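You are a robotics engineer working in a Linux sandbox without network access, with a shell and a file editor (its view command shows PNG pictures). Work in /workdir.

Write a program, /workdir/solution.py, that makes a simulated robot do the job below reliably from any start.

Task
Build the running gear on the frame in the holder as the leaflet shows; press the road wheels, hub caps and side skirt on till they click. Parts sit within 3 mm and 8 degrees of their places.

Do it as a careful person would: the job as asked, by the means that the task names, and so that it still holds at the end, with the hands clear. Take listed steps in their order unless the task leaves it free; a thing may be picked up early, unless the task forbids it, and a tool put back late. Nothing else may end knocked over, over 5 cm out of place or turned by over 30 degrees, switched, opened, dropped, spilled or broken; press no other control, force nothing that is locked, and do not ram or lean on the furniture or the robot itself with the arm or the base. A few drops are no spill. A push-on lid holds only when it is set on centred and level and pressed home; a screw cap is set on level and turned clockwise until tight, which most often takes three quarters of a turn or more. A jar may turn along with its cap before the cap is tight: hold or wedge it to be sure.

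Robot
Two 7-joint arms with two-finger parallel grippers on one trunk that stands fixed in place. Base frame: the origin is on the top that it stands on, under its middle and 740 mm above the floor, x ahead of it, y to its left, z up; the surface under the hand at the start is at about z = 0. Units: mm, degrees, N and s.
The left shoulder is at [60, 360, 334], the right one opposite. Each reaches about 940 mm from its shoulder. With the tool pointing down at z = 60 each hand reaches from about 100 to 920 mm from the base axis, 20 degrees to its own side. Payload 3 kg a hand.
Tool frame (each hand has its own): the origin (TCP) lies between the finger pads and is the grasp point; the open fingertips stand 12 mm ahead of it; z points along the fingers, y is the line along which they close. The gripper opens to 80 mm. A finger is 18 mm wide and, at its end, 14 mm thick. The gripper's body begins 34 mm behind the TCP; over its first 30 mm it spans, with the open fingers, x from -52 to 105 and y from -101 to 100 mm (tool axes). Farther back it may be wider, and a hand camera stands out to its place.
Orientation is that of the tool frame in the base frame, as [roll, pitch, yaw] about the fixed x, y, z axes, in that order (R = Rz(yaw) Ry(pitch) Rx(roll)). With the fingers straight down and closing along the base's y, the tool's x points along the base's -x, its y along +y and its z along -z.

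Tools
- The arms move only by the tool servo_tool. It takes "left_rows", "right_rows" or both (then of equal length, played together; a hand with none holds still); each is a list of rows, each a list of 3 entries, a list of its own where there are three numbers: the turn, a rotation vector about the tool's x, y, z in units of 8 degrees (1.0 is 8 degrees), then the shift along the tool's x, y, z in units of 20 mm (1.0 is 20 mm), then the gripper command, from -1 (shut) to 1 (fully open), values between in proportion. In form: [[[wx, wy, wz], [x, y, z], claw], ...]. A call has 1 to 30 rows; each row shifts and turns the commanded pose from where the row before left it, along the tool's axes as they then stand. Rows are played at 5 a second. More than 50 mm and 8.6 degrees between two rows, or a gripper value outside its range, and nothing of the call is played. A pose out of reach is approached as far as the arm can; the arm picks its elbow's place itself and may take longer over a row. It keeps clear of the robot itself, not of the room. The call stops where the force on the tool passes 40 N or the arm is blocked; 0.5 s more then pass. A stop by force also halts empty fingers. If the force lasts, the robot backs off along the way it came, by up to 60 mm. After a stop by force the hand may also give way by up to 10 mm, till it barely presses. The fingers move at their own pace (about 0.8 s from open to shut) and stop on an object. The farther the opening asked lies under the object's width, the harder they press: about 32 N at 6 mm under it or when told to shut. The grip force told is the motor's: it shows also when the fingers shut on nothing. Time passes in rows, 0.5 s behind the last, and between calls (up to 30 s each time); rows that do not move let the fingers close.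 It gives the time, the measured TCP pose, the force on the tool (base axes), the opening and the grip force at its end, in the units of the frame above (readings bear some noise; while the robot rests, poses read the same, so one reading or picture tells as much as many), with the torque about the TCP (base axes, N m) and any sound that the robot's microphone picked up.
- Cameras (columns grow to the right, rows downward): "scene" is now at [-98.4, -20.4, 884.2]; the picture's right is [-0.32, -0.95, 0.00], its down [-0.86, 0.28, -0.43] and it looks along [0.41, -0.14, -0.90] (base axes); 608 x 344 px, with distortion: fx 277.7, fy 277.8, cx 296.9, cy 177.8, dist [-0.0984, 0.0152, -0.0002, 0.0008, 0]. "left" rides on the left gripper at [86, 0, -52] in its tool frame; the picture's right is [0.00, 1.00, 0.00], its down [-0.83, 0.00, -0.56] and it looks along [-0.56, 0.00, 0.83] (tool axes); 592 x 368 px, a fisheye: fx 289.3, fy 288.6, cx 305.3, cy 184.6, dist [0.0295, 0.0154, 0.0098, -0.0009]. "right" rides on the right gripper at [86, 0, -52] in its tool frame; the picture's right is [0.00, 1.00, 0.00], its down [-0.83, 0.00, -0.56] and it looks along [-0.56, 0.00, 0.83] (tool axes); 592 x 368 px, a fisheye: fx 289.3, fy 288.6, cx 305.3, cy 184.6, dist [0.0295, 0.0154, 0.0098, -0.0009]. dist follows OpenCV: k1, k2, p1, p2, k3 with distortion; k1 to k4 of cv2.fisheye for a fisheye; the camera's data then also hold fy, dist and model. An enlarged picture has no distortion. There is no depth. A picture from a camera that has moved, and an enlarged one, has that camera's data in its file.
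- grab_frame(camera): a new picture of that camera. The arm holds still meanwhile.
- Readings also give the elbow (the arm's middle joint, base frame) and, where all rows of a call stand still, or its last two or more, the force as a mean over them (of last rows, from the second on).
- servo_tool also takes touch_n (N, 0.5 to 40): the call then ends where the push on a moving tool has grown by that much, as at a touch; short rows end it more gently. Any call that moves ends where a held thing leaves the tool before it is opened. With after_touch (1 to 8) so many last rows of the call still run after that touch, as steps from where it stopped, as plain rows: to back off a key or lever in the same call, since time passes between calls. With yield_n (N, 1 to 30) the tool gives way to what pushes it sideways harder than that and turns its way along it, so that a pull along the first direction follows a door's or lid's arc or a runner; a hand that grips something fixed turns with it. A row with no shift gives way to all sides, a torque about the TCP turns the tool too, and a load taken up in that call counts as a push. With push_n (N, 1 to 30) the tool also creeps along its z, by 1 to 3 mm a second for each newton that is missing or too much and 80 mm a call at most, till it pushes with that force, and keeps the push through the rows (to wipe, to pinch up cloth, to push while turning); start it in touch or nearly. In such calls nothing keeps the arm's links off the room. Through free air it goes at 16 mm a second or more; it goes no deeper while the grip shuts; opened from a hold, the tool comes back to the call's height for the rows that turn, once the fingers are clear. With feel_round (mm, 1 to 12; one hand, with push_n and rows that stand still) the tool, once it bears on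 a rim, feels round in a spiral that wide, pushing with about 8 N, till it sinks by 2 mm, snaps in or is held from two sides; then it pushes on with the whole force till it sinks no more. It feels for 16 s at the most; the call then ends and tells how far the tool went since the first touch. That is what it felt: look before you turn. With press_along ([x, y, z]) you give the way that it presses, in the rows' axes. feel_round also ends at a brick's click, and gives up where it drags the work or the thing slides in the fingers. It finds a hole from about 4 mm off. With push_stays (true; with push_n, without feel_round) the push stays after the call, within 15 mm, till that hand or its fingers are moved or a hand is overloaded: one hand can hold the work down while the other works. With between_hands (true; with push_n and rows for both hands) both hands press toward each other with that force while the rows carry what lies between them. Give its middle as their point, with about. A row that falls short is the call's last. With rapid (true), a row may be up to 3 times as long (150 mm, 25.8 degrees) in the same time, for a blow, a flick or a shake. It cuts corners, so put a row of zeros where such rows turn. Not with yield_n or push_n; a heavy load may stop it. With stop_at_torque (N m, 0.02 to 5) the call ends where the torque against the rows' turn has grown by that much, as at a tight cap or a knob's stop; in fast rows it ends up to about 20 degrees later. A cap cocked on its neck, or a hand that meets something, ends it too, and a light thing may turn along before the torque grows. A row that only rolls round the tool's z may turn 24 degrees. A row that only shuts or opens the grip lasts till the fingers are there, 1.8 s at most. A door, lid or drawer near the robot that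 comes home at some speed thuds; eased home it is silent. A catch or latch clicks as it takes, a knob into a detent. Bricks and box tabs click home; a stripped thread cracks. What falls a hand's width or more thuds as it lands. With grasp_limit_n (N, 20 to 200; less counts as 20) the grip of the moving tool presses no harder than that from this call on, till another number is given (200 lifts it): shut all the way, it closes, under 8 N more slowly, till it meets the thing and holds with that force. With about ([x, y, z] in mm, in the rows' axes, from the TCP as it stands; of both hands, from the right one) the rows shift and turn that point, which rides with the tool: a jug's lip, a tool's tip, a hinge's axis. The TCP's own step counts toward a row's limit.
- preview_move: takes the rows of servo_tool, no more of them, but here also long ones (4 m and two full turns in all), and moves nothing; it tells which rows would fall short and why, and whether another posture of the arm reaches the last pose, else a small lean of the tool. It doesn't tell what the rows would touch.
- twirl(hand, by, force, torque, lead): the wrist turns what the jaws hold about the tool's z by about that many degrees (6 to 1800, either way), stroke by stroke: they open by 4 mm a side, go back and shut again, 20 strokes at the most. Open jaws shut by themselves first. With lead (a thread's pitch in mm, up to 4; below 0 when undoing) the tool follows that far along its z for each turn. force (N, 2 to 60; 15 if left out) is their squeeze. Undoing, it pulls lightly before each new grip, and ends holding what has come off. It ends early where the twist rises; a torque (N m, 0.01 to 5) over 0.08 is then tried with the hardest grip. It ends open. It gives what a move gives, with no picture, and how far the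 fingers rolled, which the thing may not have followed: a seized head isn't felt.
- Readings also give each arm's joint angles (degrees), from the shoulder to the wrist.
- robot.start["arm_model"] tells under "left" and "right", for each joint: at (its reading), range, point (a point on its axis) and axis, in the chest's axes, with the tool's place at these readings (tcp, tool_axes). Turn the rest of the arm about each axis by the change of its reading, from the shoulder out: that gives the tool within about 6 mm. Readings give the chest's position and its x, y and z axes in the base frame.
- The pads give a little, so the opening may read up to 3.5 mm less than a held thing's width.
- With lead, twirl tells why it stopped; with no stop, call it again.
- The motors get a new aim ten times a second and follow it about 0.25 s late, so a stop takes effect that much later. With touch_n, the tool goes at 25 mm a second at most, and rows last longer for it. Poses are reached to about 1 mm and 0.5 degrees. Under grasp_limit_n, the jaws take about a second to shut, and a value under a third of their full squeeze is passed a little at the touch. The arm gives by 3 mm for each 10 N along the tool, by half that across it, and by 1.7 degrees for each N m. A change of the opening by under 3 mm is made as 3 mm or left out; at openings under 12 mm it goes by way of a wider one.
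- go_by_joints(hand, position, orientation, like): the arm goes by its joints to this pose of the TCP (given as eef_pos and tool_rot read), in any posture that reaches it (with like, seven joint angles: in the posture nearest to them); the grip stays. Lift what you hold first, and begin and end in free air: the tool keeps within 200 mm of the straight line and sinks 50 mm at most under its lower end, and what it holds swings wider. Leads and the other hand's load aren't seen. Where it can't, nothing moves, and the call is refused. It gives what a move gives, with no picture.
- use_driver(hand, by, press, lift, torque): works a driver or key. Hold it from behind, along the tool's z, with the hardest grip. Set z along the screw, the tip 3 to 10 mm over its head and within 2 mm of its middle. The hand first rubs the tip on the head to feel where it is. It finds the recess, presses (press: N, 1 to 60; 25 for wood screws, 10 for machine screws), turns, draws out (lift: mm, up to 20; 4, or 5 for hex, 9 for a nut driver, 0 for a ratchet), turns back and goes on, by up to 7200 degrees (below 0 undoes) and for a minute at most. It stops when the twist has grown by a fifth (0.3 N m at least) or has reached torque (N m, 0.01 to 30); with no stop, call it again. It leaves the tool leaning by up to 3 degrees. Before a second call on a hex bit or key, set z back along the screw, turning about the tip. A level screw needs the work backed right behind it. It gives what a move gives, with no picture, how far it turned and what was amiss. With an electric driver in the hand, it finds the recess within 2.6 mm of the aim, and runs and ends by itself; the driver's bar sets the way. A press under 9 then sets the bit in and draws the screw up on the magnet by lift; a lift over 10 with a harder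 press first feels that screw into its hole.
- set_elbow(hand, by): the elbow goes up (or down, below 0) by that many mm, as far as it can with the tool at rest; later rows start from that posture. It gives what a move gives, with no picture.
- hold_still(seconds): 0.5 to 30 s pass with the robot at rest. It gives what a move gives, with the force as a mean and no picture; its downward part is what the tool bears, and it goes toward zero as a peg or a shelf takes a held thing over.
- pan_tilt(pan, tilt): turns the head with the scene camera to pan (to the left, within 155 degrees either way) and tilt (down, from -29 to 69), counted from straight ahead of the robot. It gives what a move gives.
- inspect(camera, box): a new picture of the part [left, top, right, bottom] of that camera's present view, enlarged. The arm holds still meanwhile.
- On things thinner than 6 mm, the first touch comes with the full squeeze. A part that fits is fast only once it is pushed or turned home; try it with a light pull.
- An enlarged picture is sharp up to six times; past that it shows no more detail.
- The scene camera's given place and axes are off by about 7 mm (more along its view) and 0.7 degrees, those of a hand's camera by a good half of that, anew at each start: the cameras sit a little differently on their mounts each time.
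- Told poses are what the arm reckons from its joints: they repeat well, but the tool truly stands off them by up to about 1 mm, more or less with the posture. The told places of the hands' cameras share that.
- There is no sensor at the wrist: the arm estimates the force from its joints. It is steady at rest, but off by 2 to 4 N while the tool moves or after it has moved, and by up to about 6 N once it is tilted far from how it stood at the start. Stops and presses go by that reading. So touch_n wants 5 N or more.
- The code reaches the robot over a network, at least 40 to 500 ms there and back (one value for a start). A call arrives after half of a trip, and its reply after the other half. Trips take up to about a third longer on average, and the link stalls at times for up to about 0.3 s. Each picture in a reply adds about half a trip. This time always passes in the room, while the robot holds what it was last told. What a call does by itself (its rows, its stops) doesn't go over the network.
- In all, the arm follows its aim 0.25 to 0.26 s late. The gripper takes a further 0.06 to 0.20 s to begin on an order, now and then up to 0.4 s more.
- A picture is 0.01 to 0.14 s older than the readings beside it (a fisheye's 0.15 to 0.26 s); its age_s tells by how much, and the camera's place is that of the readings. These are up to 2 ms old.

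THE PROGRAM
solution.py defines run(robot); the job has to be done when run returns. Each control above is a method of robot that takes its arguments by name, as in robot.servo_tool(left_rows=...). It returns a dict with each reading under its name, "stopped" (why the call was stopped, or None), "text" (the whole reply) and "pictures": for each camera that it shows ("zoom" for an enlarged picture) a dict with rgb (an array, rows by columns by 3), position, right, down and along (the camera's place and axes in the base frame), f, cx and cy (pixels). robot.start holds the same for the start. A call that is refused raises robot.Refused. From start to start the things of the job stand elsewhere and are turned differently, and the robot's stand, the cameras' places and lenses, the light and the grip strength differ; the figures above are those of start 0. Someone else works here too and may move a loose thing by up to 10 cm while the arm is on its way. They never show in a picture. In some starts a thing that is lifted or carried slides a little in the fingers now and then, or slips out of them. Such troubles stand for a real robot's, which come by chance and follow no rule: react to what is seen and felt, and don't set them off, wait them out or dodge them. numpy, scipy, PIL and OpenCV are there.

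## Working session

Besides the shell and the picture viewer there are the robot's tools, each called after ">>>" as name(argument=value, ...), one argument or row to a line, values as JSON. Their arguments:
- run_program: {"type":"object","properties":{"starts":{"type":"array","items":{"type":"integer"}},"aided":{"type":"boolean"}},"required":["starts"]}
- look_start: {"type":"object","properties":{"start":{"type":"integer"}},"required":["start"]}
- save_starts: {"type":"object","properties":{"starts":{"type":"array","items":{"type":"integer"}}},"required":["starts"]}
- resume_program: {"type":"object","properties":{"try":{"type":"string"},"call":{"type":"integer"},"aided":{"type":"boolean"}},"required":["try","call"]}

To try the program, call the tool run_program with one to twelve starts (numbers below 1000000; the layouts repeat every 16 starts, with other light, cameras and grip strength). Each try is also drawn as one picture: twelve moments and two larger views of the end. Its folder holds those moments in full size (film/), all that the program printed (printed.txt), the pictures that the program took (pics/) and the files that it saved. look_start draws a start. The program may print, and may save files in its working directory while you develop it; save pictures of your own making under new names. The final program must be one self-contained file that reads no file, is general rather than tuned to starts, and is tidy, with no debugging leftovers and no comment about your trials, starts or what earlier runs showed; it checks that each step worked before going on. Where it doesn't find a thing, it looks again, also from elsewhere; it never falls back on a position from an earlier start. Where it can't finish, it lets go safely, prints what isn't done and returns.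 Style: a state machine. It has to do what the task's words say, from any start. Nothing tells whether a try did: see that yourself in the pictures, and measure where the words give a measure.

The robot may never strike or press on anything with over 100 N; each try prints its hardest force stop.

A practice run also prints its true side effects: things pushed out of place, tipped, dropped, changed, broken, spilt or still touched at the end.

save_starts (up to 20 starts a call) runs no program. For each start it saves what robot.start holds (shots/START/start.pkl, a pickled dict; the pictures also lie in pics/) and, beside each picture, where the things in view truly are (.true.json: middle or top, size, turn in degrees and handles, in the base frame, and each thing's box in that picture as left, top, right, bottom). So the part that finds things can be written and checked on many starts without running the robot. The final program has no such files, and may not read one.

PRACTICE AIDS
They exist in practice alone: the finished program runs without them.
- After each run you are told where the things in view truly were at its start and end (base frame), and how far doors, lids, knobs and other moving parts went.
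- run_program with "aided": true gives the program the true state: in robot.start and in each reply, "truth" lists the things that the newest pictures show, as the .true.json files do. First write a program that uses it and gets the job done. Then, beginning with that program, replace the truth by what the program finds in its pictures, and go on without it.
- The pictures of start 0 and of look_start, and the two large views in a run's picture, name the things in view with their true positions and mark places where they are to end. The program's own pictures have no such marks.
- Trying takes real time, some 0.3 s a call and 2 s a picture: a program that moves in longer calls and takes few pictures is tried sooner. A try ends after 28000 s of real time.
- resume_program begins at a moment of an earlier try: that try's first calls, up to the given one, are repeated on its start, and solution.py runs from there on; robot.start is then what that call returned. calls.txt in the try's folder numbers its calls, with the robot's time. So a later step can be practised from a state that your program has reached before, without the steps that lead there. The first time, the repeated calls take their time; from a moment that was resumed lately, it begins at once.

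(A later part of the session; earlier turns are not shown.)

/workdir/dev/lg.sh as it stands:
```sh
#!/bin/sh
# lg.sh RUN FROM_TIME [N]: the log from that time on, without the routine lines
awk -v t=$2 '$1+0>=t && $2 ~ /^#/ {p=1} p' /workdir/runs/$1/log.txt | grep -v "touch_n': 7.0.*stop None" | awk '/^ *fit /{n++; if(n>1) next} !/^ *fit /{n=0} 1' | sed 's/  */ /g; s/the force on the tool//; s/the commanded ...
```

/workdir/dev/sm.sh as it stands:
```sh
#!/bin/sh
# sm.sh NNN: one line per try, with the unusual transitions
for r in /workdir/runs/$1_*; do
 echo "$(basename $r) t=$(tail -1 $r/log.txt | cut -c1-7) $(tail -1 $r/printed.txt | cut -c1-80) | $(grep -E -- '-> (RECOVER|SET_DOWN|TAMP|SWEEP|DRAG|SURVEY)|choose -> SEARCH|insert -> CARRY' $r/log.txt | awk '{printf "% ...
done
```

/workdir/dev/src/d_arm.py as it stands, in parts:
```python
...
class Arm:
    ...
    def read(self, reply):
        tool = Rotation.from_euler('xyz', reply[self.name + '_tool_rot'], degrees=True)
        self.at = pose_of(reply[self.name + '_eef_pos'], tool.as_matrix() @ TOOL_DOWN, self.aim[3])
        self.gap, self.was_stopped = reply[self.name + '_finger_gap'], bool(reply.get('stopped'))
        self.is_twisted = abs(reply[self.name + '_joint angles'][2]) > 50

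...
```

>>> run_program(
  starts=[60,61,62,63,64,65,66,67,68,69,70,71],
)

```text
start 60: the program ran to its end; ended at 634 s after 347 calls; force stops 0; side effects: none; picture: runs/035_start60/film.png
truly, at the start (base frame, mm): smooth idler middle [401.0, 451.0, 14.0], turned -94.0 degrees; toothed sprocket middle [395.0, -309.0, 14.0], turned -105.0 degrees; moulded track middle [266.0, 112.0, 11.0], turned -90.0 degrees; big road wheel middle [276.0, 388.0, 14.0], turned -94.0 degrees; big road wheel middle [356.0, 382.0, 14.0], turned -94.0 degrees; big road wheel middle [435.0, 377.0, 14.0], turned -94.0 degrees; big road wheel middle [297.0, -209.0, 14.0], turned -105.0 degrees; big road wheel middle [375.0, -229.0, 14.0], turned -105.0 degrees; big road wheel middle [452.0, -249.0, 14.0], turned -105.0 degrees; hub cap middle [321.0, 457.0, 11.0], turned -94.0 degrees; side skirt middle [502.0, 18.0, 6.0], turned -85.0 degrees; leaflet middle [649.0, 82.0, 133.0], turned -89.0 degrees; blue kitting tray middle [358.0, 418.0, 7.0], turned -94.0 degrees; track side frame middle [380.0, 90.0, 25.0], turned -90.0 degrees
truly, at the end (base frame, mm): smooth idler middle [381.0, 228.0, 23.0], turned -94.0 degrees; toothed sprocket middle [381.0, -49.0, 23.0], turned -95.0 degrees; moulded track middle [374.0, 90.0, 23.0], turned -90.0 degrees; big road wheel middle [369.0, -10.0, 23.0], turned -111.0 degrees; big road wheel middle [369.0, 150.0, 23.0], turned -152.0 degrees; big road wheel middle [369.0, 110.0, 23.0], turned -94.0 degrees; big road wheel middle [369.0, 30.0, 23.0], turned -105.0 degrees; big road wheel middle [369.0, 190.0, 23.0], turned -89.0 degrees; big road wheel middle [369.0, 70.0, 23.0], turned -105.0 degrees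; hub cap middle [381.0, 229.0, 37.0], turned -100.0 degrees; hub cap middle [381.0, -49.0, 37.0], turned -105.0 degrees; side skirt middle [400.0, 90.0, 38.0], turned -90.0 degrees; blue kitting tray middle [358.0, 418.0, 7.0], turned -94.0 degrees
The running gear is complete.

start 61: the program ran to its end; ended at 626 s after 343 calls; force stops 0; side effects: none; picture: runs/035_start61/film.png
truly, at the start (base frame, mm): smooth idler middle [538.0, 411.0, 14.0], turned -97.0 degrees; toothed sprocket middle [335.0, -321.0, 14.0], turned -91.0 degrees; moulded track middle [202.0, -10.0, 10.0], turned 112.0 degrees; big road wheel middle [411.0, 353.0, 14.0], turned -97.0 degrees; big road wheel middle [490.0, 344.0, 14.0], turned -97.0 degrees; big road wheel middle [570.0, 335.0, 14.0], turned -97.0 degrees; big road wheel middle [216.0, -247.0, 14.0], turned -91.0 degrees; big road wheel middle [296.0, -248.0, 14.0], turned -91.0 degrees; big road wheel middle [376.0, -249.0, 14.0], turned -91.0 degrees; hub cap middle [459.0, 420.0, 11.0], turned -97.0 degrees; hub cap middle [255.0, -319.0, 11.0], turned -91.0 degrees; side skirt middle [487.0, 88.0, 6.0], turned 96.0 degrees; leaflet middle [648.0, 40.0, 133.0], turned -90.0 degrees; track side frame middle [380.0, 40.0, 25.0], turned -90.0 degrees; blue kitting tray middle [494.0, 380.0, 7.0], turned -97.0 degrees
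truly, at the end (base frame, mm): smooth idler middle [381.0, 179.0, 23.0], turned -97.0 degrees; toothed sprocket middle [381.0, -98.0, 23.0], turned -96.0 degrees; moulded track middle [375.0, 41.0, 23.0], turned -90.0 degrees; big road wheel middle [369.0, 100.0, 23.0], turned -97.0 degrees; big road wheel middle [369.0, 140.0, 23.0], turned -81.0 degrees; big road wheel middle [369.0, 20.0, 23.0], turned -97.0 degrees; big road wheel middle [369.0, -60.0, 23.0], turned -91.0 degrees; big road wheel middle [369.0, -20.0, 23.0], turned -91.0 degrees; big road wheel middle [369.0, 60.0, 23.0], turned -91.0 degrees; hub cap middle [381.0, 179.0, 37.0], turned -99.0 degrees; hub cap middle [381.0, -99.0, 37.0], turned -61.0 degrees; side skirt middle [400.0, 40.0, 38.0], turned -90.0 degrees
The running gear is complete.

start 62: the program ran to its end; ended at 587 s after 339 calls; force stops 0; side effects: none; picture: runs/035_start62/film.png
truly, at the start (base frame, mm): smooth idler middle [372.0, 355.0, 14.0], turned -97.0 degrees; toothed sprocket middle [325.0, -342.0, 14.0], turned -83.0 degrees; moulded track middle [202.0, 44.0, 10.0], turned -63.0 degrees; big road wheel middle [245.0, 298.0, 14.0], turned -97.0 degrees; big road wheel middle [324.0, 288.0, 14.0], turned -97.0 degrees; big road wheel middle [404.0, 279.0, 14.0], turned -97.0 degrees; big road wheel middle [198.0, -285.0, 14.0], turned -83.0 degrees; big road wheel middle [277.0, -275.0, 14.0], turned -83.0 degrees; big road wheel middle [356.0, -266.0, 14.0], turned -83.0 degrees; hub cap middle [293.0, 365.0, 11.0], turned -97.0 degrees; side skirt middle [481.0, 11.0, 6.0], turned -98.0 degrees; leaflet middle [647.0, 53.0, 133.0], turned -91.0 degrees; track side frame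 middle [380.0, -10.0, 25.0], turned -90.0 degrees; blue kitting tray middle [328.0, 324.0, 7.0], turned -97.0 degrees; red tape gun middle [158.0, 704.0, 29.0], turned 10.0 degrees
truly, at the end (base frame, mm): smooth idler middle [381.0, 128.0, 23.0], turned -97.0 degrees; toothed sprocket middle [381.0, -149.0, 23.0], turned -80.0 degrees; moulded track middle [374.0, -10.0, 23.0], turned -90.0 degrees; big road wheel middle [369.0, -70.0, 23.0], turned -129.0 degrees; big road wheel middle [369.0, 90.0, 23.0], turned -82.0 degrees; big road wheel middle [369.0, 50.0, 23.0], turned -98.0 degrees; big road wheel middle [369.0, -110.0, 23.0], turned -68.0 degrees; big road wheel middle [369.0, -30.0, 23.0], turned -83.0 degrees; big road wheel middle [369.0, 10.0, 23.0], turned -83.0 degrees; hub cap middle [381.0, 129.0, 37.0], turned -69.0 degrees; hub cap middle [381.0, -149.0, 37.0], turned -21.0 degrees; side skirt middle [400.0, -10.0, 38.0], turned -90.0 degrees
The running gear is complete.

start 63: the program ran to its end; ended at 691 s after 362 calls; force stops 0; side effects: none; picture: runs/035_start63/film.png
truly, at the start (base frame, mm): smooth idler middle [388.0, 439.0, 14.0], turned -88.0 degrees; toothed sprocket middle [313.0, -337.0, 14.0], turned -92.0 degrees; moulded track middle [211.0, 15.0, 10.0], turned -63.0 degrees; big road wheel middle [271.0, 362.0, 14.0], turned -88.0 degrees; big road wheel middle [351.0, 365.0, 14.0], turned -88.0 degrees; big road wheel middle [431.0, 369.0, 14.0], turned -88.0 degrees; big road wheel middle [195.0, -261.0, 14.0], turned -92.0 degrees; big road wheel middle [275.0, -264.0, 14.0], turned -92.0 degrees; big road wheel middle [355.0, -266.0, 14.0], turned -92.0 degrees; hub cap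 middle [308.0, 436.0, 11.0], turned -88.0 degrees; hub cap middle [233.0, -334.0, 11.0], turned -92.0 degrees; side skirt middle [503.0, 12.0, 6.0], turned -93.0 degrees; leaflet middle [645.0, 37.0, 133.0], turned -91.0 degrees; blue kitting tray middle [349.0, 401.0, 7.0], turned -88.0 degrees; track side frame middle [380.0, 40.0, 25.0], turned -90.0 degrees; red tape gun middle [158.0, 754.0, 29.0], turned 10.0 degrees
truly, at the end (base frame, mm): smooth idler middle [381.0, 179.0, 23.0], turned -87.0 degrees; toothed sprocket middle [381.0, -99.0, 23.0], turned -96.0 degrees; moulded track middle [374.0, 40.0, 23.0], turned -90.0 degrees; big road wheel middle [369.0, -20.0, 23.0], turned -87.0 degrees; big road wheel middle [369.0, 140.0, 23.0], turned -72.0 degrees; big road wheel middle [369.0, 100.0, 23.0], turned -88.0 degrees; big road wheel middle [369.0, -60.0, 23.0], turned -92.0 degrees; big road wheel middle [369.0, 20.0, 23.0], turned -92.0 degrees; big road wheel middle [369.0, 60.0, 23.0], turned -92.0 degrees; hub cap middle [381.0, 179.0, 37.0], turned -74.0 degrees; hub cap middle [381.0, -99.0, 37.0], turned -15.0 degrees; side skirt middle [400.0, 40.0, 38.0], turned -90.0 degrees; blue kitting tray middle [349.0, 401.0, 7.0], turned -88.0 degrees
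The running gear is complete.

start 64: the program ran to its end; ended at 580 s after 361 calls; force stops 1, the hardest at 40 N; side effects: none; picture: runs/035_start64/film.png
truly, at the start (base frame, mm): smooth idler middle [336.0, 248.0, 14.0], turned -92.0 degrees; toothed sprocket middle [428.0, -461.0, 14.0], turned -76.0 degrees; moulded track middle [244.0, -63.0, 11.0], turned 88.0 degrees; big road wheel middle [213.0, 180.0, 14.0], turned -92.0 degrees; big road wheel middle [293.0, 177.0, 14.0], turned -92.0 degrees; big road wheel middle [373.0, 175.0, 14.0], turned -92.0 degrees; big road wheel middle [294.0, -419.0, 14.0], turned -76.0 degrees; big road wheel middle [372.0, -400.0, 14.0], turned -76.0 degrees; big road wheel middle [450.0, -381.0, 14.0], turned -76.0 degrees; hub cap middle [256.0, 251.0, 11.0], turned -92.0 degrees; hub cap middle [350.0, -480.0, 11.0], turned -76.0 degrees; side skirt middle [487.0, -78.0, 6.0], turned -83.0 degrees; leaflet middle [643.0, -85.0, 133.0], turned -89.0 degrees; blue kitting tray middle [294.0, 213.0, 7.0], turned -92.0 degrees; track side frame middle [380.0, -110.0, 25.0], turned -90.0 degrees; blue kitting tray middle [381.0, -435.0, 7.0], turned -76.0 degrees
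truly, at the end (base frame, mm): smooth idler middle [381.0, 29.0, 23.0], turned -92.0 degrees; toothed sprocket middle [380.0, -249.0, 23.0], turned -78.0 degrees; moulded track middle [373.0, -110.0, 23.0], turned -90.0 degrees; big road wheel middle [369.0, -170.0, 23.0], turned -92.0 degrees; big road wheel middle [369.0, -50.0, 23.0], turned -92.0 degrees; big road wheel middle [369.0, -90.0, 23.0], turned -92.0 degrees; big road wheel middle [369.0, -210.0, 23.0], turned -137.0 degrees; big road wheel middle [369.0, -10.0, 23.0], turned -59.0 degrees; big road wheel middle [369.0, -130.0, 23.0], turned -76.0 degrees; hub cap middle [381.0, -249.0, 37.0], turned -92.0 degrees; hub cap middle [381.0, 29.0, 37.0], turned -75.0 degrees; side skirt middle [400.0, -110.0, 38.0], turned -90.0 degrees; blue kitting tray middle [381.0, -435.0, 7.0], turned -76.0 degrees
The running gear is complete.

start 65: the program ran to its end; ended at 587 s after 356 calls; force stops 0; side effects: none; picture: runs/035_start65/film.png
truly, at the start (base frame, mm): smooth idler middle [423.0, 333.0, 14.0], turned -87.0 degrees; toothed sprocket middle [463.0, -362.0, 14.0], turned -85.0 degrees; moulded track middle [184.0, 42.0, 9.0], turned 93.0 degrees; big road wheel middle [308.0, 254.0, 14.0], turned -87.0 degrees; big road wheel middle [388.0, 259.0, 14.0], turned -87.0 degrees; big road wheel middle [468.0, 264.0, 14.0], turned -87.0 degrees; big road wheel middle [338.0, -301.0, 14.0], turned -85.0 degrees; big road wheel middle [417.0, -294.0, 14.0], turned -85.0 degrees; big road wheel middle [497.0, -287.0, 14.0], turned -85.0 degrees; hub cap middle [343.0, 328.0, 11.0], turned -87.0 degrees; hub cap middle [384.0, -369.0, 11.0], turned -85.0 degrees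; side skirt middle [501.0, 15.0, 6.0], turned 98.0 degrees; leaflet middle [650.0, 10.0, 133.0], turned -91.0 degrees; blue kitting tray middle [385.0, 295.0, 7.0], turned -87.0 degrees; track side frame middle [380.0, -10.0, 25.0], turned -90.0 degrees; red tape gun middle [158.0, 704.0, 29.0], turned 10.0 degrees
truly, at the end (base frame, mm): smooth idler middle [380.0, 129.0, 23.0], turned -87.0 degrees; toothed sprocket middle [381.0, -149.0, 23.0], turned -78.0 degrees; moulded track middle [374.0, -10.0, 23.0], turned -90.0 degrees; big road wheel middle [369.0, -70.0, 23.0], turned -86.0 degrees; big road wheel middle [369.0, 10.0, 23.0], turned -86.0 degrees; big road wheel middle [369.0, 50.0, 23.0], turned -86.0 degrees; big road wheel middle [369.0, -110.0, 23.0], turned -100.0 degrees; big road wheel middle [369.0, 90.0, 23.0], turned -68.0 degrees; big road wheel middle [369.0, -30.0, 23.0], turned -85.0 degrees; hub cap middle [381.0, 129.0, 37.0], turned -85.0 degrees; hub cap middle [381.0, -149.0, 37.0], turned -84.0 degrees; side skirt middle [400.0, -10.0, 38.0], turned -90.0 degrees; blue kitting tray middle [420.0, -330.0, 7.0], turned -85.0 degrees
The running gear is complete.

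start 66: the program ran to its end; ended at 513 s after 320 calls; force stops 0; side effects: none; picture: runs/035_start66/film.png
truly, at the start (base frame, mm): smooth idler middle [398.0, 272.0, 14.0], turned -112.0 degrees; toothed sprocket middle [515.0, -436.0, 14.0], turned -87.0 degrees; moulded track middle [132.0, -104.0, 9.0], turned -97.0 degrees; big road wheel middle [259.0, 250.0, 14.0], turned -112.0 degrees; big road wheel middle [334.0, 221.0, 14.0], turned -112.0 degrees; big road wheel middle [408.0, 191.0, 14.0], turned -112.0 degrees; big road wheel middle [391.0, -370.0, 14.0], turned -87.0 degrees; big road wheel middle [471.0, -366.0, 14.0], turned -87.0 degrees; big road wheel middle [551.0, -362.0, 14.0], turned -87.0 degrees; hub cap middle [323.0, 302.0, 11.0], turned -112.0 degrees; hub cap middle [435.0, -440.0, 11.0], turned -87.0 degrees; side skirt middle [465.0, -63.0, 6.0], turned -82.0 degrees; leaflet middle [648.0, -59.0, 133.0], turned -92.0 degrees; track side frame middle [380.0, -60.0, 25.0], turned -90.0 degrees; blue kitting tray middle [347.0, 254.0, 7.0], turned -112.0 degrees
truly, at the end (base frame, mm): smooth idler middle [381.0, 79.0, 23.0], turned -112.0 degrees; toothed sprocket middle [381.0, -198.0, 23.0], turned -80.0 degrees; moulded track middle [373.0, -61.0, 23.0], turned -90.0 degrees; big road wheel middle [369.0, -160.0, 23.0], turned -119.0 degrees; big road wheel middle [369.0, -40.0, 23.0], turned -112.0 degrees; big road wheel middle [369.0, 0.0, 23.0], turned -111.0 degrees; big road wheel middle [369.0, 40.0, 23.0], turned -71.0 degrees; big road wheel middle [369.0, -80.0, 23.0], turned -87.0 degrees; big road wheel middle [369.0, -120.0, 23.0], turned -87.0 degrees; hub cap middle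 [381.0, -199.0, 37.0], turned -100.0 degrees; hub cap middle [381.0, 79.0, 37.0], turned -87.0 degrees; side skirt middle [400.0, -60.0, 38.0], turned -90.0 degrees
The running gear is complete.

start 67: the program ran to its end; ended at 521 s after 342 calls; force stops 0; side effects: none; picture: runs/035_start67/film.png
truly, at the start (base frame, mm): smooth idler middle [466.0, 369.0, 14.0], turned -82.0 degrees; toothed sprocket middle [420.0, -396.0, 14.0], turned -86.0 degrees; moulded track middle [130.0, -7.0, 9.0], turned -81.0 degrees; big road wheel middle [357.0, 282.0, 14.0], turned -82.0 degrees; big road wheel middle [436.0, 293.0, 14.0], turned -82.0 degrees; big road wheel middle [515.0, 303.0, 14.0], turned -82.0 degrees; big road wheel middle [295.0, -332.0, 14.0], turned -86.0 degrees; big road wheel middle [375.0, -327.0, 14.0], turned -86.0 degrees; big road wheel middle [455.0, -322.0, 14.0], turned -86.0 degrees; hub cap middle [387.0, 359.0, 11.0], turned -82.0 degrees; hub cap middle [340.0, -401.0, 11.0], turned -86.0 degrees; side skirt middle [284.0, 13.0, 6.0], turned -84.0 degrees; leaflet middle [644.0, -17.0, 133.0], turned -89.0 degrees; track side frame middle [380.0, -10.0, 25.0], turned -90.0 degrees; blue kitting tray middle [431.0, 328.0, 7.0], turned -82.0 degrees; red tape gun middle [158.0, 704.0, 29.0], turned 10.0 degrees
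truly, at the end (base frame, mm): smooth idler middle [382.0, 129.0, 23.0], turned -82.0 degrees; toothed sprocket middle [381.0, -149.0, 23.0], turned -79.0 degrees; moulded track middle [375.0, -11.0, 23.0], turned -90.0 degrees; big road wheel middle [369.0, 10.0, 23.0], turned -82.0 degrees; big road wheel middle [369.0, 50.0, 23.0], turned -82.0 degrees; big road wheel middle [369.0, 90.0, 23.0], turned -66.0 degrees; big road wheel middle [369.0, -110.0, 23.0], turned -102.0 degrees; big road wheel middle [369.0, -30.0, 23.0], turned -86.0 degrees; big road wheel middle [369.0, -70.0, 23.0], turned -86.0 degrees; hub cap middle [381.0, 129.0, 37.0], turned -79.0 degrees; hub cap middle [381.0, -149.0, 37.0], turned -104.0 degrees; side skirt middle [400.0, -10.0, 38.0], turned -90.0 degrees; blue kitting tray middle [378.0, -363.0, 7.0], turned -86.0 degrees
The running gear is complete.

start 68: the program ran to its end; ended at 652 s after 366 calls; force stops 0; side effects: none; picture: runs/035_start68/film.png
truly, at the start (base frame, mm): smooth idler middle [317.0, 344.0, 14.0], turned -70.0 degrees; toothed sprocket middle [482.0, -399.0, 14.0], turned -96.0 degrees; moulded track middle [199.0, -12.0, 10.0], turned 113.0 degrees; big road wheel middle [230.0, 235.0, 14.0], turned -70.0 degrees; big road wheel middle [305.0, 263.0, 14.0], turned -70.0 degrees; big road wheel middle [380.0, 291.0, 14.0], turned -70.0 degrees; big road wheel middle [370.0, -316.0, 14.0], turned -96.0 degrees; big road wheel middle [450.0, -324.0, 14.0], turned -96.0 degrees; big road wheel middle [529.0, -332.0, 14.0], turned -96.0 degrees; hub cap middle [242.0, 316.0, 11.0], turned -70.0 degrees; hub cap middle [402.0, -391.0, 11.0], turned -96.0 degrees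; side skirt middle [497.0, 62.0, 6.0], turned -95.0 degrees; leaflet middle [648.0, -10.0, 133.0], turned -90.0 degrees; track side frame middle [380.0, -10.0, 25.0], turned -90.0 degrees; blue kitting tray middle [292.0, 297.0, 7.0], turned -70.0 degrees
truly, at the end (base frame, mm): smooth idler middle [381.0, 129.0, 23.0], turned -71.0 degrees; toothed sprocket middle [381.0, -149.0, 23.0], turned -96.0 degrees; moulded track middle [374.0, -11.0, 23.0], turned -90.0 degrees; big road wheel middle [369.0, -70.0, 23.0], turned -71.0 degrees; big road wheel middle [369.0, -110.0, 23.0], turned -100.0 degrees; big road wheel middle [369.0, 10.0, 23.0], turned -71.0 degrees; big road wheel middle [369.0, 50.0, 23.0], turned -96.0 degrees; big road wheel middle [369.0, 90.0, 23.0], turned -81.0 degrees; big road wheel middle [369.0, -30.0, 23.0], turned -96.0 degrees; hub cap middle [381.0, -149.0, 37.0], turned -114.0 degrees; hub cap middle [381.0, 129.0, 37.0], turned -96.0 degrees; side skirt middle [400.0, -10.0, 38.0], turned -90.0 degrees; blue kitting tray middle [446.0, -360.0, 7.0], turned -96.0 degrees
The running gear is complete.

start 69: the program ran to its end; ended at 504 s after 340 calls; force stops 0; side effects: none; picture: runs/035_start69/film.png
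truly, at the start (base frame, mm): smooth idler middle [444.0, 389.0, 14.0], turned -92.0 degrees; toothed sprocket middle [364.0, -421.0, 14.0], turned -120.0 degrees; moulded track middle [231.0, -29.0, 11.0], turned -76.0 degrees; big road wheel middle [322.0, 321.0, 14.0], turned -92.0 degrees; big road wheel middle [402.0, 318.0, 14.0], turned -92.0 degrees; big road wheel middle [482.0, 315.0, 14.0], turned -92.0 degrees; big road wheel middle [296.0, -298.0, 14.0], turned -120.0 degrees; big road wheel middle [365.0, -339.0, 14.0], turned -120.0 degrees; big road wheel middle [435.0, -379.0, 14.0], turned -120.0 degrees; hub cap middle [364.0, 392.0, 11.0], turned -92.0 degrees; hub cap middle [295.0, -381.0, 11.0], turned -120.0 degrees; side skirt middle [464.0, -3.0, 6.0], turned -84.0 degrees; leaflet middle [644.0, -6.0, 133.0], turned -91.0 degrees; blue kitting tray middle [403.0, 354.0, 7.0], turned -92.0 degrees; track side frame middle [380.0, -10.0, 25.0], turned -90.0 degrees
truly, at the end (base frame, mm): smooth idler middle [382.0, 129.0, 23.0], turned -92.0 degrees; toothed sprocket middle [382.0, -149.0, 23.0], turned -126.0 degrees; moulded track middle [375.0, -10.0, 23.0], turned -90.0 degrees; big road wheel middle [369.0, -110.0, 23.0], turned -108.0 degrees; big road wheel middle [369.0, 50.0, 23.0], turned -92.0 degrees; big road wheel middle [369.0, 90.0, 23.0], turned -76.0 degrees; big road wheel middle [369.0, -70.0, 23.0], turned -120.0 degrees; big road wheel middle [369.0, 10.0, 23.0], turned -120.0 degrees; big road wheel middle [369.0, -30.0, 23.0], turned -120.0 degrees; hub cap middle [381.0, 129.0, 37.0], turned -92.0 degrees; hub cap middle [381.0, -149.0, 37.0], turned -120.0 degrees; side skirt middle [400.0, -10.0, 38.0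], turned -90.0 degrees; blue kitting tray middle [403.0, 354.0, 7.0], turned -92.0 degrees; blue kitting tray middle [347.0, -370.0, 7.0], turned -120.0 degrees
The running gear is complete.

start 70: the program ran to its end; ended at 481 s after 323 calls; force stops 0; side effects: none; picture: runs/035_start70/film.png
truly, at the start (base frame, mm): smooth idler middle [454.0, 385.0, 14.0], turned -74.0 degrees; toothed sprocket middle [372.0, -367.0, 14.0], turned -91.0 degrees; moulded track middle [202.0, 4.0, 10.0], turned 90.0 degrees; big road wheel middle [358.0, 283.0, 14.0], turned -74.0 degrees; big road wheel middle [435.0, 305.0, 14.0], turned -74.0 degrees; big road wheel middle [512.0, 326.0, 14.0], turned -74.0 degrees; big road wheel middle [253.0, -293.0, 14.0], turned -91.0 degrees; big road wheel middle [333.0, -294.0, 14.0], turned -91.0 degrees; big road wheel middle [413.0, -296.0, 14.0], turned -91.0 degrees; hub cap middle [377.0, 363.0, 11.0], turned -74.0 degrees; hub cap middle [292.0, -366.0, 11.0], turned -91.0 degrees; side skirt middle [510.0, -26.0, 6.0], turned -92.0 degrees; leaflet middle [648.0, -10.0, 133.0], turned -90.0 degrees; track side frame middle [380.0, -10.0, 25.0], turned -90.0 degrees; blue kitting tray middle [426.0, 339.0, 7.0], turned -74.0 degrees
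truly, at the end (base frame, mm): smooth idler middle [382.0, 129.0, 23.0], turned -76.0 degrees; toothed sprocket middle [381.0, -149.0, 23.0], turned -97.0 degrees; moulded track middle [375.0, -9.0, 23.0], turned -90.0 degrees; big road wheel middle [369.0, 10.0, 23.0], turned -74.0 degrees; big road wheel middle [369.0, 50.0, 23.0], turned -75.0 degrees; big road wheel middle [369.0, 90.0, 23.0], turned -58.0 degrees; big road wheel middle [369.0, -110.0, 23.0], turned -77.0 degrees; big road wheel middle [369.0, -70.0, 23.0], turned -91.0 degrees; big road wheel middle [369.0, -30.0, 23.0], turned -91.0 degrees; hub cap middle [381.0, 129.0, 37.0], turned -75.0 degrees; hub cap middle [381.0, -149.0, 37.0], turned -91.0 degrees; side skirt middle [400.0, -10.0, 38.0], turned -90.0 degrees; blue kitting tray middle [426.0, 339.0, 7.0], turned -74.0 degrees
The running gear is complete.

start 71: the program ran to its end; ended at 514 s after 343 calls; force stops 0; side effects: none; picture: runs/035_start71/film.png
truly, at the start (base frame, mm): smooth idler middle [537.0, 396.0, 14.0], turned -99.0 degrees; toothed sprocket middle [336.0, -332.0, 14.0], turned -98.0 degrees; moulded track middle [238.0, -9.0, 11.0], turned 104.0 degrees; big road wheel middle [408.0, 344.0, 14.0], turned -99.0 degrees; big road wheel middle [487.0, 331.0, 14.0], turned -99.0 degrees; big road wheel middle [566.0, 319.0, 14.0], turned -99.0 degrees; big road wheel middle [226.0, -245.0, 14.0], turned -98.0 degrees; big road wheel middle [305.0, -255.0, 14.0], turned -98.0 degrees; big road wheel middle [385.0, -266.0, 14.0], turned -98.0 degrees; hub cap middle [458.0, 409.0, 11.0], turned -99.0 degrees; hub cap middle [256.0, -321.0, 11.0], turned -98.0 degrees; side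 skirt middle [484.0, 39.0, 6.0], turned -83.0 degrees; leaflet middle [639.0, -16.0, 133.0], turned -90.0 degrees; track side frame middle [380.0, 40.0, 25.0], turned -90.0 degrees; blue kitting tray middle [492.0, 367.0, 7.0], turned -99.0 degrees; blue kitting tray middle [301.0, -291.0, 7.0], turned -98.0 degrees
truly, at the end (base frame, mm): smooth idler middle [382.0, 179.0, 23.0], turned -89.0 degrees; toothed sprocket middle [381.0, -99.0, 23.0], turned -109.0 degrees; moulded track middle [375.0, 39.0, 23.0], turned -90.0 degrees; big road wheel middle [370.0, 60.0, 23.0], turned -100.0 degrees; big road wheel middle [370.0, 100.0, 23.0], turned -99.0 degrees; big road wheel middle [370.0, 140.0, 23.0], turned -83.0 degrees; big road wheel middle [369.0, -60.0, 23.0], turned -97.0 degrees; big road wheel middle [369.0, -20.0, 23.0], turned -99.0 degrees; big road wheel middle [369.0, 20.0, 23.0], turned -99.0 degrees; hub cap middle [382.0, 179.0, 37.0], turned -102.0 degrees; hub cap middle [381.0, -99.0, 37.0], turned -72.0 degrees; side skirt middle [400.0, 40.0, 38.0], turned -90.0 degrees
The running gear is complete.
```

```bash
cd /workdir && sh dev/sm.sh 035 && rm -rf dev/src_v2 && cp -r dev/src dev/src_v2
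```

```text
035_start60 t= 632.4  The running gear is complete. | 421:carry>SET_DOWN 522:grasp>RECOVER 574:choose>DRAG  feel=1 tw=0 lim=0 prev=0
035_start61 t= 624.6  The running gear is complete. | 519:choose>DRAG 551:carry>SET_DOWN  feel=0 tw=2 lim=0 prev=0
035_start62 t= 585.8  The running gear is complete. | 314:carry>SET_DOWN  feel=3 tw=0 lim=0 prev=0
035_start63 t= 689.6  The running gear is complete. | 333:carry>SET_DOWN 463:carry>SET_DOWN 526:grasp>RECOVER 576:grasp>RECOVER 632:choose>DRAG  feel=0 tw=2 lim=0 prev=0
035_start64 t= 579.1  The running gear is complete. | 292:carry>SET_DOWN 527:choose>DRAG  feel=1 tw=0 lim=1 prev=0
035_start65 t= 586.3  The running gear is complete. | 493:choose>DRAG 526:carry>SET_DOWN  feel=1 tw=3 lim=0 prev=0
035_start66 t= 512.0  The running gear is complete. |  feel=1 tw=0 lim=0 prev=0
035_start67 t= 520.1  The running gear is complete. | 403:carry>SET_DOWN  feel=2 tw=1 lim=0 prev=0
035_start68 t= 650.2  The running gear is complete. | 499:grasp>RECOVER 525:carry>SET_DOWN 598:choose>DRAG  feel=0 tw=0 lim=0 prev=0
035_start69 t= 503.3  The running gear is complete. | 455:choose>DRAG  feel=0 tw=0 lim=0 prev=0
035_start70 t= 480.8  The running gear is complete. | 432:choose>DRAG  feel=1 tw=0 lim=0 prev=0
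035_start71 t= 514.1  The running gear is complete. | 468:choose>DRAG  feel=1 tw=0 lim=0 prev=0
```

View /workdir/runs/035_start63/film.png

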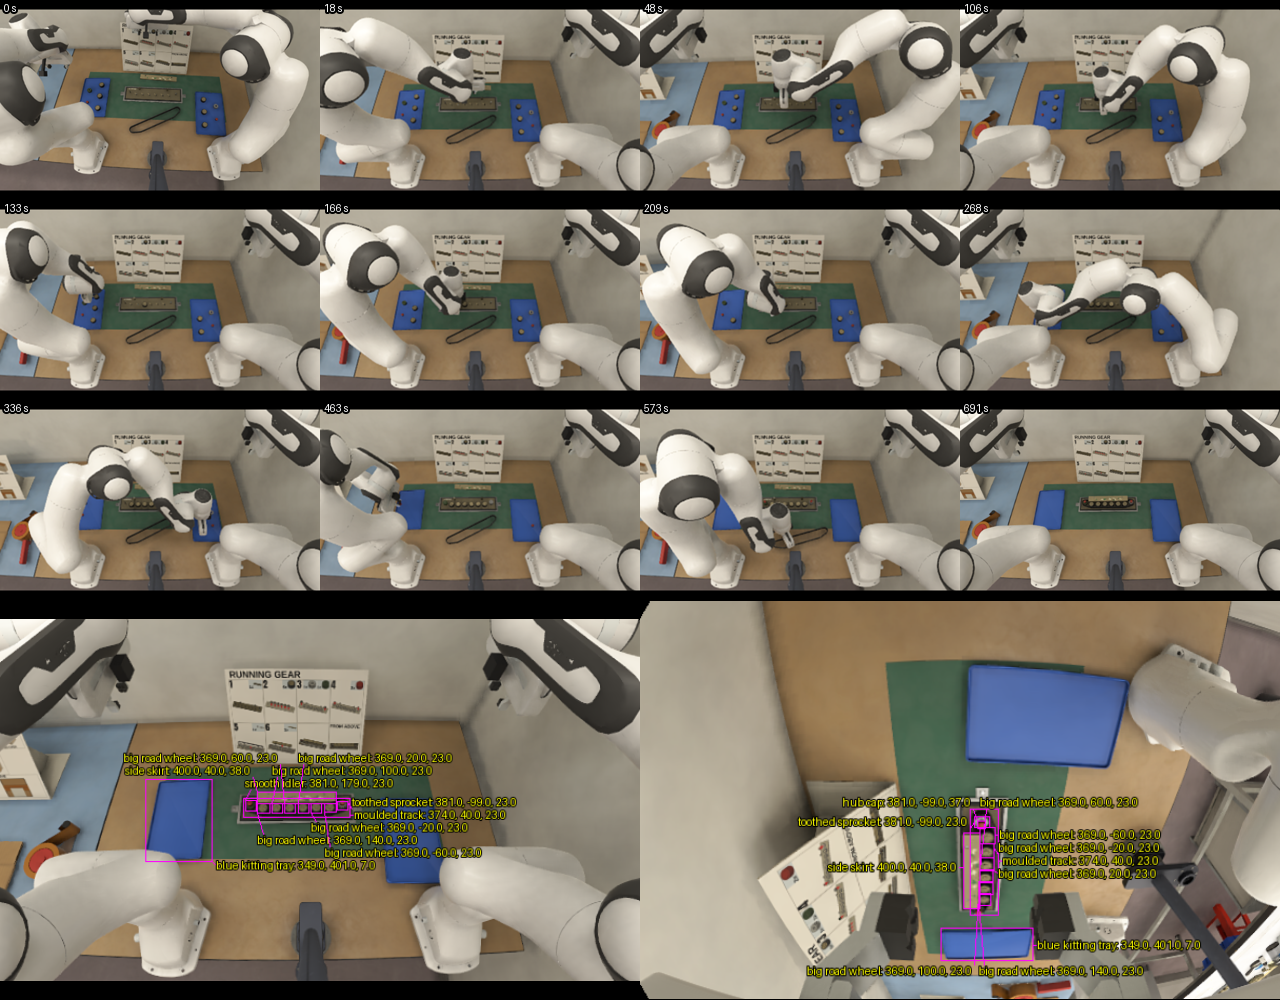

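```bash
cd /workdir && sh dev/lg.sh 035_start63 490 42 | cut -c1-220; echo; sh dev/lg.sh 035_start60 505 16 | cut -c1-220; echo; sh dev/lg.sh 035_start68 485 14 | cut -c1-220
```

```text
 493.1 #243-244 carry -> ALIGN at [381. 177.8 61.5 -90.2 0. 0.2] gap 13.8 tw 0 part-seat [-0.2 -1.6 15.7]
 fit hub cap guess [ 0. 0. -14.3 -270. 0. 0. ] -> [0.12, 0.37, -13.72, -270.0, -2.56, 0.0] sup 0.89 inview 1.00
 501.7 #244-251 align -> INSERT at [380.4 178.9 52.7 -90.2 2.6 0.1] gap 13.8 tw 0 part-seat [-0.4 0. 7.5]
 #252 {'touch_n': 9} pos [381. 179. 47.] F [-2.9 0.7 9.1] gap 13.8 heard None stop None
 503.3 #251-252 insert -> PRESS at [381. 179. 47. -90.2 2.6 0.2] gap 13.8 tw 0 part-seat [0.2 0.1 1.8]
 #253 {'push_n': 16} pos [381. 179.1 45.9] F [-3.4 2. 16.9] gap 13.8 heard snap stop None
 507.1 #252-254 press -> RELEASE at [380.9 179.2 46.7 -90.2 2.6 0.2] gap 13.8 tw 0 part-seat [0.1 0.3 1.5]
 511.9 #254-257 release -> CHECK at [380.5 179.2 87. -90.2 2.6 0.2] gap 22.8 tw 0
 fit hub cap guess [381.2 179.4 31.5 0.1 0. 0. ] -> [381.03, 179.61, 31.98, 0.06, 0.0, 0.0] sup 0.79 inview 1.00
 511.9 #257-258 check -> CHOOSE at [380.5 179.2 87. -90.2 2.6 0.2] gap 22.8 tw 0
 511.9 #258-259 choose -> APPROACH rear hub cap SEAT left part [ 233.5 -334.2 6. 0. ] start [ 233.5 -334.2 20.5 -135. 0. 0. ] open 31 room 6.0 end [380.7 -99. 46. -90. 0. 0. ] tilt 0>0
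 518.8 #259-261 approach -> CHOOSE hub [ 233.5 -334.1 5.9]
 518.8 #261-262 choose -> GRASP rear hub cap SEAT left part [ 233.5 -334.1 5.9 0. ] start [ 233.5 -334.1 20.4 -135. 0. 0. ] open 31 room 6.1 end [380.7 -99. 46. -90. 0. 0. ] tilt 0>0
 526.6 #262-266 grasp -> RECOVER at [ 233.8 -333.9 23. -135. 0.1 -0.1] gap 30.8 tw 0
 530.2 #266-269 recover -> CHOOSE hub [ 233.9 -334.1 5.9]
 530.2 #269-270 choose -> GRASP rear hub cap SEAT left part [ 233.9 -334.1 5.9 0. ] start [ 233.9 -334.1 20.4 -165. 0. 0. ] open 31 room 14.4 end [380.7 -99. 46. -90. 0. 0. ] tilt 0>0
 539.3 #270-274 grasp -> CARRY at [ 233.1 -334.5 22.4 -165.3 0.2 0. ] gap 13.7 tw 1 part-seat [-148.3 -235.9 -25.6]
 549.9 #274-277 carry -> ALIGN at [381.1 -98.8 63.5 -90. 0.1 -0.1] gap 13.7 tw 0 part-seat [-0.4 -0.1 15.5]
 fit hub cap guess [ 0. 0. -16.5 -195. 0. 0. ] -> [-0.44, 0.73, -15.83, -195.0, -2.22, 0.0] sup 0.91 inview 1.00
 552.1 #277-279 align -> INSERT at [380.9 -99.5 54.4 -90. -0.4 -0.1] gap 13.7 tw 0 part-seat [0.1 0.2 7.5]
 #280 {'touch_n': 9} pos [381.1 -99.6 49.1] F [-1.8 2.4 6.2] gap 13.7 heard None stop None
 553.8 #279-280 insert -> PRESS at [381.1 -99.6 49.1 -90. -0.5 0. ] gap 13.7 tw 0 part-seat [0.4 0. 2.2]
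 #281 {'push_n': 16} pos [381.1 -99.9 47.7] F [-2.2 6. 16.6] gap 13.7 heard snap stop None
 557.6 #280-282 press -> RELEASE at [381.1 -99.9 47.7 -90. -0.5 0. ] gap 13.7 tw 0 part-seat [ 0.4 -0.3 0.8]
 562.4 #282-285 release -> CHECK at [380.8 -99. 84.7 -90. -0.5 0. ] gap 22.7 tw 0
 fit hub cap guess [381.5 -98.6 31.5 0.1 0. 0. ] -> [381.6, -99.07, 31.52, 0.06, 0.0, 0.0] sup 1.00 inview 1.00
 562.4 #285-286 check -> CHOOSE at [380.8 -99. 84.7 -90. -0.5 0. ] gap 22.7 tw 0
 562.4 #286-287 choose -> APPROACH track SEAT left part [210.8 14.1 2. 27.8] start [184.7 63.6 16.5 -62.2 0. 0. ] open 69 room 20.5 end [373.6 96. 28.5 -90. 0. 0. ] tilt 0>0
 567.1 #287-289 approach -> CHOOSE trac[212.3 13.2 2. 27.6]
 567.1 #289-290 choose -> GRASP track SEAT left part [212.3 13.2 2. 27.6] start [186.4 62.9 16.5 -62.4 0. 0. ] open 69 room 20.8 end [373.6 96. 28.5 -90. 0. 0. ] tilt 0>0
 576.5 #290-294 grasp -> RECOVER at [186.4 63.3 16.5 -62.4 0. 0. ] gap 3.8 tw 0
 580.1 #294-297 recover -> CHOOSE trac[202.3 -23.4 2. 28.5]
 580.1 #297-298 choose -> GRASP track SEAT left part [202.3 -23.4 2. 28.5] start [175.5 25.8 16.5 -61.5 0. 0. ] open 69 room 10.5 end [373.6 96. 28.5 -90. 0. 0. ] tilt 0>0
 591.5 #298-303 grasp -> CARRY at [175.6 25.4 15.9 -61.3 -0.2 -0. ] gap 52.7 tw 0 part-seat [-171.8 -64.1 -11.8]
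 594.6 #303-304 carry -> ALIGN at [253.2 96.2 82.1 -89.7 0.2 0.1] gap 52.7 tw 0 part-seat [-120.8 -0.1 54. ]
 fit track guess [ 56. 0. -13.9 90. 0. 0. ] -> [55.07, 0.81, -13.28, 90.02, -0.15, 0.0] sup 0.74 inview 0.39
 606.5 #304-312 align -> INSERT at [373.3 96. 57.6 -90.2 0.3 0.1] gap 52.7 tw 0 part-seat [-0.4 0.6 30.1]
 #313 {'touch_n': 9} pos [374.2 95.5 28.9] F [ 0.8 -1.9 2.8] gap 52.7 heard None stop row 16 (left hand):  changed by as much as was asked; 
 610.9 #312-313 insert -> PRESS at [374.2 95.5 28.9 -90.1 0.3 0. ] gap 52.7 tw 0 part-seat [0.6 0.1 1.4]
 #314 {'push_n': 8} pos [374.3 95.5 28.7] F [-1.5 1. 6.9] gap 52.6 heard None stop None
 614.5 #313-315 press -> RELEASE at [374.3 95.5 28.7 -90.1 0.5 -0.3] gap 52.6 tw 0 part-seat [0.6 0.2 1. ]
 619.4 #315-318 release -> CHECK at [374.4 95.3 84.2 -90.1 0. -0.2] gap 60.6 tw 0

 508.3 #268-271 release -> CHECK at [380.6 -50.6 83.7 -89.8 2.3 -0.2] gap 22.8 tw 0
 fit hub cap guess [380.4 -49.7 31.5 -0. 0. 0. ] -> [380.63, -50.11, 31.51, -0.04, 0.0, 0.0] sup 0.96 inview 1.00
 508.3 #271-272 check -> CHOOSE at [380.6 -50.6 83.7 -89.8 2.3 -0.2] gap 22.8 tw 0
 513.7 #272-275 choose -> APPROACH track SEAT right part [266.1 112.1 2. -0. ] start [266.1 56.1 16.5 90. 0. 0. ] open 69 room 10.8 end [374.1 33.7 28.5 90. 0. 0. ] tilt 0>0
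 519.3 #275-277 approach -> CHOOSE trac[266.5 112.6 2. 0. ]
 519.3 #277-278 choose -> GRASP track SEAT right part [266.5 112.6 2. 0. ] start [266.5 56.6 16.5 90. 0. 0. ] open 69 room 10.4 end [374.1 33.7 28.5 90. 0. 0. ] tilt 0>0
 522.6 #278-279 grasp -> RECOVER at [263.3 55.9 52.7 90.3 0. 0.1] gap 69.2 tw 0
 525.7 #279-282 recover -> CHOOSE trac[266.7 112.2 2. 0. ]
 525.7 #282-283 choose -> GRASP track SEAT right part [266.7 112.2 2. 0. ] start [266.7 82.2 16.5 90. 0. 0. ] open 69 room 10.2 end [374.1 59.7 28.5 90. 0. 0. ] tilt 0>0
 535.1 #283-287 grasp -> CARRY at [266.5 81.3 18.1 90.3 0. 0.1] gap 52.8 tw 0 part-seat [-108.4 21.3 -12. ]
 537.7 #287-288 carry -> ALIGN at [254.6 58.9 83.9 90.3 -0.1 0.1] gap 52.8 tw 0 part-seat [-120.3 -1.1 53.9]
 fit track guess [ 30. 0. -16.1 -90. 0. 0. ] -> [30.59, -1.37, -14.56, -90.18, 0.11, 0.0] sup 0.72 inview 0.43
 549.3 #288-296 align -> INSERT at [373.5 59.5 58.7 89.8 0. 0.1] gap 52.8 tw 0 part-seat [ 0.2 0.1 30.1]
 #297 {'touch_n': 9} pos [373.9 60. 30. ] F [ 0.2 -0.2 3.4] gap 52.8 heard None stop None
 553.4 #296-297 insert -> PRESS at [373.9 60. 30. 89.8 -0.1 0.1] gap 52.8 tw 0 part-seat [0.6 0.6 1.5]
 #298 {'push_n': 8} pos [373.9 60. 30. ] F [-0.8 -1.2 6.6] gap 52.8 heard None stop None

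 488.4 #273-275 approach -> CHOOSE trac[198.9 -11.9 2. 203.4]
 488.4 #275-276 choose -> GRASP track SEAT left part [198.9 -11.9 2. 203.4] start [ 221.1 -63.3 16.5 -246.6 0. 0. ] open 69 room 25.2 end [374.1 46.6 28.5 -90.1 0. 0. ] tilt 0>0
 499.3 #276-281 grasp -> RECOVER at [ 221.2 -63.3 16.4 -246.4 0.1 0.1] gap 0.0 tw 0
 503.0 #281-284 recover -> CHOOSE trac[107.6 17.7 2. 202.1]
 503.0 #284-285 choose -> APPROACH track STAGE left part [107.6 17.7 2. 202.1] start [131.4 -41. 16.5 -67.9 0. 0. ] open 69 room 7.9 end [216.8 -36.9 16.5 -65.1 0. 0. ] tilt 0>0
 513.7 #285-288 approach -> CHOOSE trac[106.6 19.3 2. 201.9]
 513.7 #288-289 choose -> GRASP track STAGE left part [106.6 19.3 2. 201.9] start [130.3 -39.5 16.5 -68.1 0. 0. ] open 69 room 5.8 end [216.8 -36.9 16.5 -65.1 0. 0. ] tilt 0>0
 523.0 #289-293 grasp -> CARRY at [130. -39.6 17.2 -67.8 0. -0.1] gap 52.8 tw 0 part-seat [-267.9 29.2 -12. ]
 525.7 #293-294 carry -> SET_DOWN at [216.1 -36.7 82.8 -64.9 -0.1 -0.1] gap 52.8 tw 0 part-seat [-184.7 30.8 53.5]
 #296 {'touch_n': 6} pos [215.7 -37.1 18.4] F [-0.1 1.9 0.8] gap 52.8 heard None stop row 7 (left hand):  changed by as much as was asked; 
 535.9 #294-300 set_down -> CHOOSE at [216.3 -36.8 74.9 -64.9 0. 0. ] gap 60.8 tw 0
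 535.9 #300-301 choose -> APPROACH track SEAT left part [190.1 20.5 2. 204.9] start [ 213.7 -30.2 16.5 -245.1 0. 0. ] open 69 room 29.5 end [374.1 46.6 28.5 -90.1 0. 0. ] tilt 0>0
 543.3 #301-303 approach -> CHOOSE trac[188.9 19.9 2. 204.8]
 543.3 #303-304 choose -> GRASP track SEAT left part [188.9 19.9 2. 204.8] start [ 212.4 -30.9 16.5 -245.2 0. 0. ] open 69 room 29.5 end [374.1 46.6 28.5 -90.1 0. 0. ] tilt 0>0
```

```bash
cd /workdir && awk 'length > 108 {print FILENAME":"FNR": "length": "$0}' dev/src/*.py; python3 - <<'E'
import ast,re,glob
src=''.join(open(f).read() for f in sorted(glob.glob('/workdir/dev/src/*.py')))
t=ast.parse(src)
names=set()
for n in ast.walk(t):
    if isinstance(n,(ast.FunctionDef,ast.ClassDef)): names.add(n.name)
    if isinstance(n,ast.Name) and isinstance(n.ctx,ast.Store): names.add(n.id)
    if isinstance(n,ast.alias): names.add(n.asname or n.name)
    if isinstance(n,ast.Attribute) and isinstance(n.ctx,ast.Store): names.add(n.attr)
    if isinstance(n,ast.arg): names.add(n.arg)
print([n for n in names if len(re.findall(r'\b'+re.escape(n)+r'\b',src))<2])
E
cat dev/sub.py; cat dev/tumble.py
```

```text
dev/src/e_table.py:38: 110:     at, support, _ = fit_thing(view, kind, place, (1.5, 1.5, 0.7, 1, 0, 0), 3, None if kind.is_round else [0])
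dev/src/e_table.py:238: 110:         yaw, limits = (self.grip[3], PITCHES[[0, -1]] - self.grip[4]) if kind.is_round else (0, (-ROLL, ROLL))
dev/src/e_table.py:240: 109:         turn = composed(pose(yaw=yaw, pitch=np.clip(-np.degrees(np.arctan2(x, z)), *limits)), pose(yaw=-yaw))
dev/src/e_table.py:254: 114:         return (4 * max(0, 6 - self.room) - self.room / 10 + 3 * (self.opening < kind.width + 12) + abs(self.lean)
dev/src/e_table.py:258: 126:                 + 5 * (self.purpose is not Purpose.SEAT) + abs(self.grip[4]) / 4 + min(self.tilt, 140) / 2 + self.grip[2] / 4)
dev/src/e_table.py:321: 109:         return not arm.strain(hand) and arm.may_take(hand) and clearance(hand_shape(48), hand, obstacles) > 5
dev/src/e_table.py:350: 110:         return arm.strain(look) < 15 and arm.may_take(look) and clearance(hand_shape(80), look, obstacles) > 8
dev/src/e_table.py:408: 111:         return ranked[:3] + [plan for plan in ranked[3:] if plan.arm is not ranked[0].arm][:3] + ranked[3:99:8]
dev/src/f_job.py:313: 109:         """A fallen part comes first, a plan that is under way is kept, and a grip that failed is changed."""
dev/src/f_job.py:325: 116:             if self.plan and part.kind is self.seat.kind and not part.tilt and apart(part.at, self.seat_pose()) < 4:
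dev/src/f_job.py:447: 109:         if is_offered and taker.go(composed(take, pose(z=150)), composed(take, pose(z=40)), swing=6, rest=0):
dev/src/f_job.py:522: 109:         places = [plan.goal] * (plan.purpose is Purpose.STAGE) + [part.at] * (not table.is_at_frame(part.at))
dev/src/f_job.py:523: 110:         places += [*free_places(table, part, lane_shifts(table, part), [0, 90, -90, 180], obstacles), part.at]
dev/src/f_job.py:566: 112:             seat.is_filled = seat.kind in (IDLER, SPROCKET, TRACK) or shows_seated(view, self.table.frame, seat)
['examine', '__post_init__', 'withdraw', 'tamp', 'drag', 'carry', 'hunt', 'hook', 'insert', 'search', 'sweep', 'align', 'grasp', 'turn_over', 'survey', 'check', 'release', 'choose', 'recover']
def sub(p,*pairs):
    p='/workdir/dev/src/'+p; s=open(p).read()
    for a,b in pairs:
        assert a in s,(p,a)
        s=s.replace(a,b)
    open(p,'w').write(s)
def between(p,a,b,new):
    p='/workdir/dev/src/'+p; s=open(p).read(); i=s.index(a); j=s.index(b,i)
    open(p,'w').write(s[:i]+new+s[j:])


# ---- development: made-up tumbles
import random as _rd
_carry = Job.carry
_done = set()
def _tumble(self):
    if not _done: _rd.seed(int(abs(self.robot.start['left_eef_pos'][0]) * 10) + SEED)
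    arm, kind = self.arm, self.seat.kind
    if self.plan.purpose is not Purpose.SEAT or self.seat.name in _done: return _carry(self)
    _done.add(self.seat.name)
    if _rd.random() > CHANCE(kind): return _carry(self)
    goal = self.plan.hand(self.plan.goal); u = _rd.choice([1, _rd.random(), _rd.random(), _rd.random()])
    at = pose(*(arm.aim[:2] * (1 - u) + goal[:2] * u + [_rd.uniform(-12, 12), _rd.uniform(-12, 12)]), 75 if kind.is_round else 83, goal[3])
    self.travel(arm, at, at[2], rest=0)
    if kind.is_round: arm.go(at + pose(z=8, pitch=_rd.choice([0, 25, 50, 50, 65]) * (u < 1 or 0.5), yaw=_rd.uniform(-30, 30)))
    else: arm.go(at + pose(yaw=_rd.uniform(-8, 8), roll=_rd.choice([0, 0, 12, -12])))
    arm.grip(75)
    arm.go(at_height(at, 120), rest=3); arm.grip(0)
    _l(f"      FAKE tumble {kind.name} from {at}")
    return State.RECOVER
Job.carry = _tumble
_ff = find_fallen; _EX = []; _JOB = []
_ex = Job.examine
def _examine(self):
    _JOB[:] = [self]; return _ex(self)
Job.examine = _examine
def find_fallen(views, kind, place, head):
    p = _ff(views, kind, place, head); job = _JOB[0]
    r = job.robot.grab_frame(camera=next(a.name for a in job.arms if not a.is_parked))
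    if 'truth' in r:
        T = r['truth']; T = T.get('things', T) if isinstance(T, dict) else T
        t = min((t for t in T if kind.name.split()[-1] in t['name']), key=lambda t: apart(t['centre'], place), default=None)
        if t: _l(f"      FAKE truth {np.array(t['centre']) - (0, 0, kind.height / 2)} yaw {t['yaw'] + 90} tilt {t['tilt']}")
        a = next(a for a in job.arms if not a.is_parked)
        _EX.append(dict(kind=kind.name, place=place, truth=t, views=[v.picture for v in views], mount=a.mount, cast=a.cast, frame=job.table.frame, head=head.origin))
        _pk.dump(_EX, open('exams.pkl', 'wb'))
    return p
```

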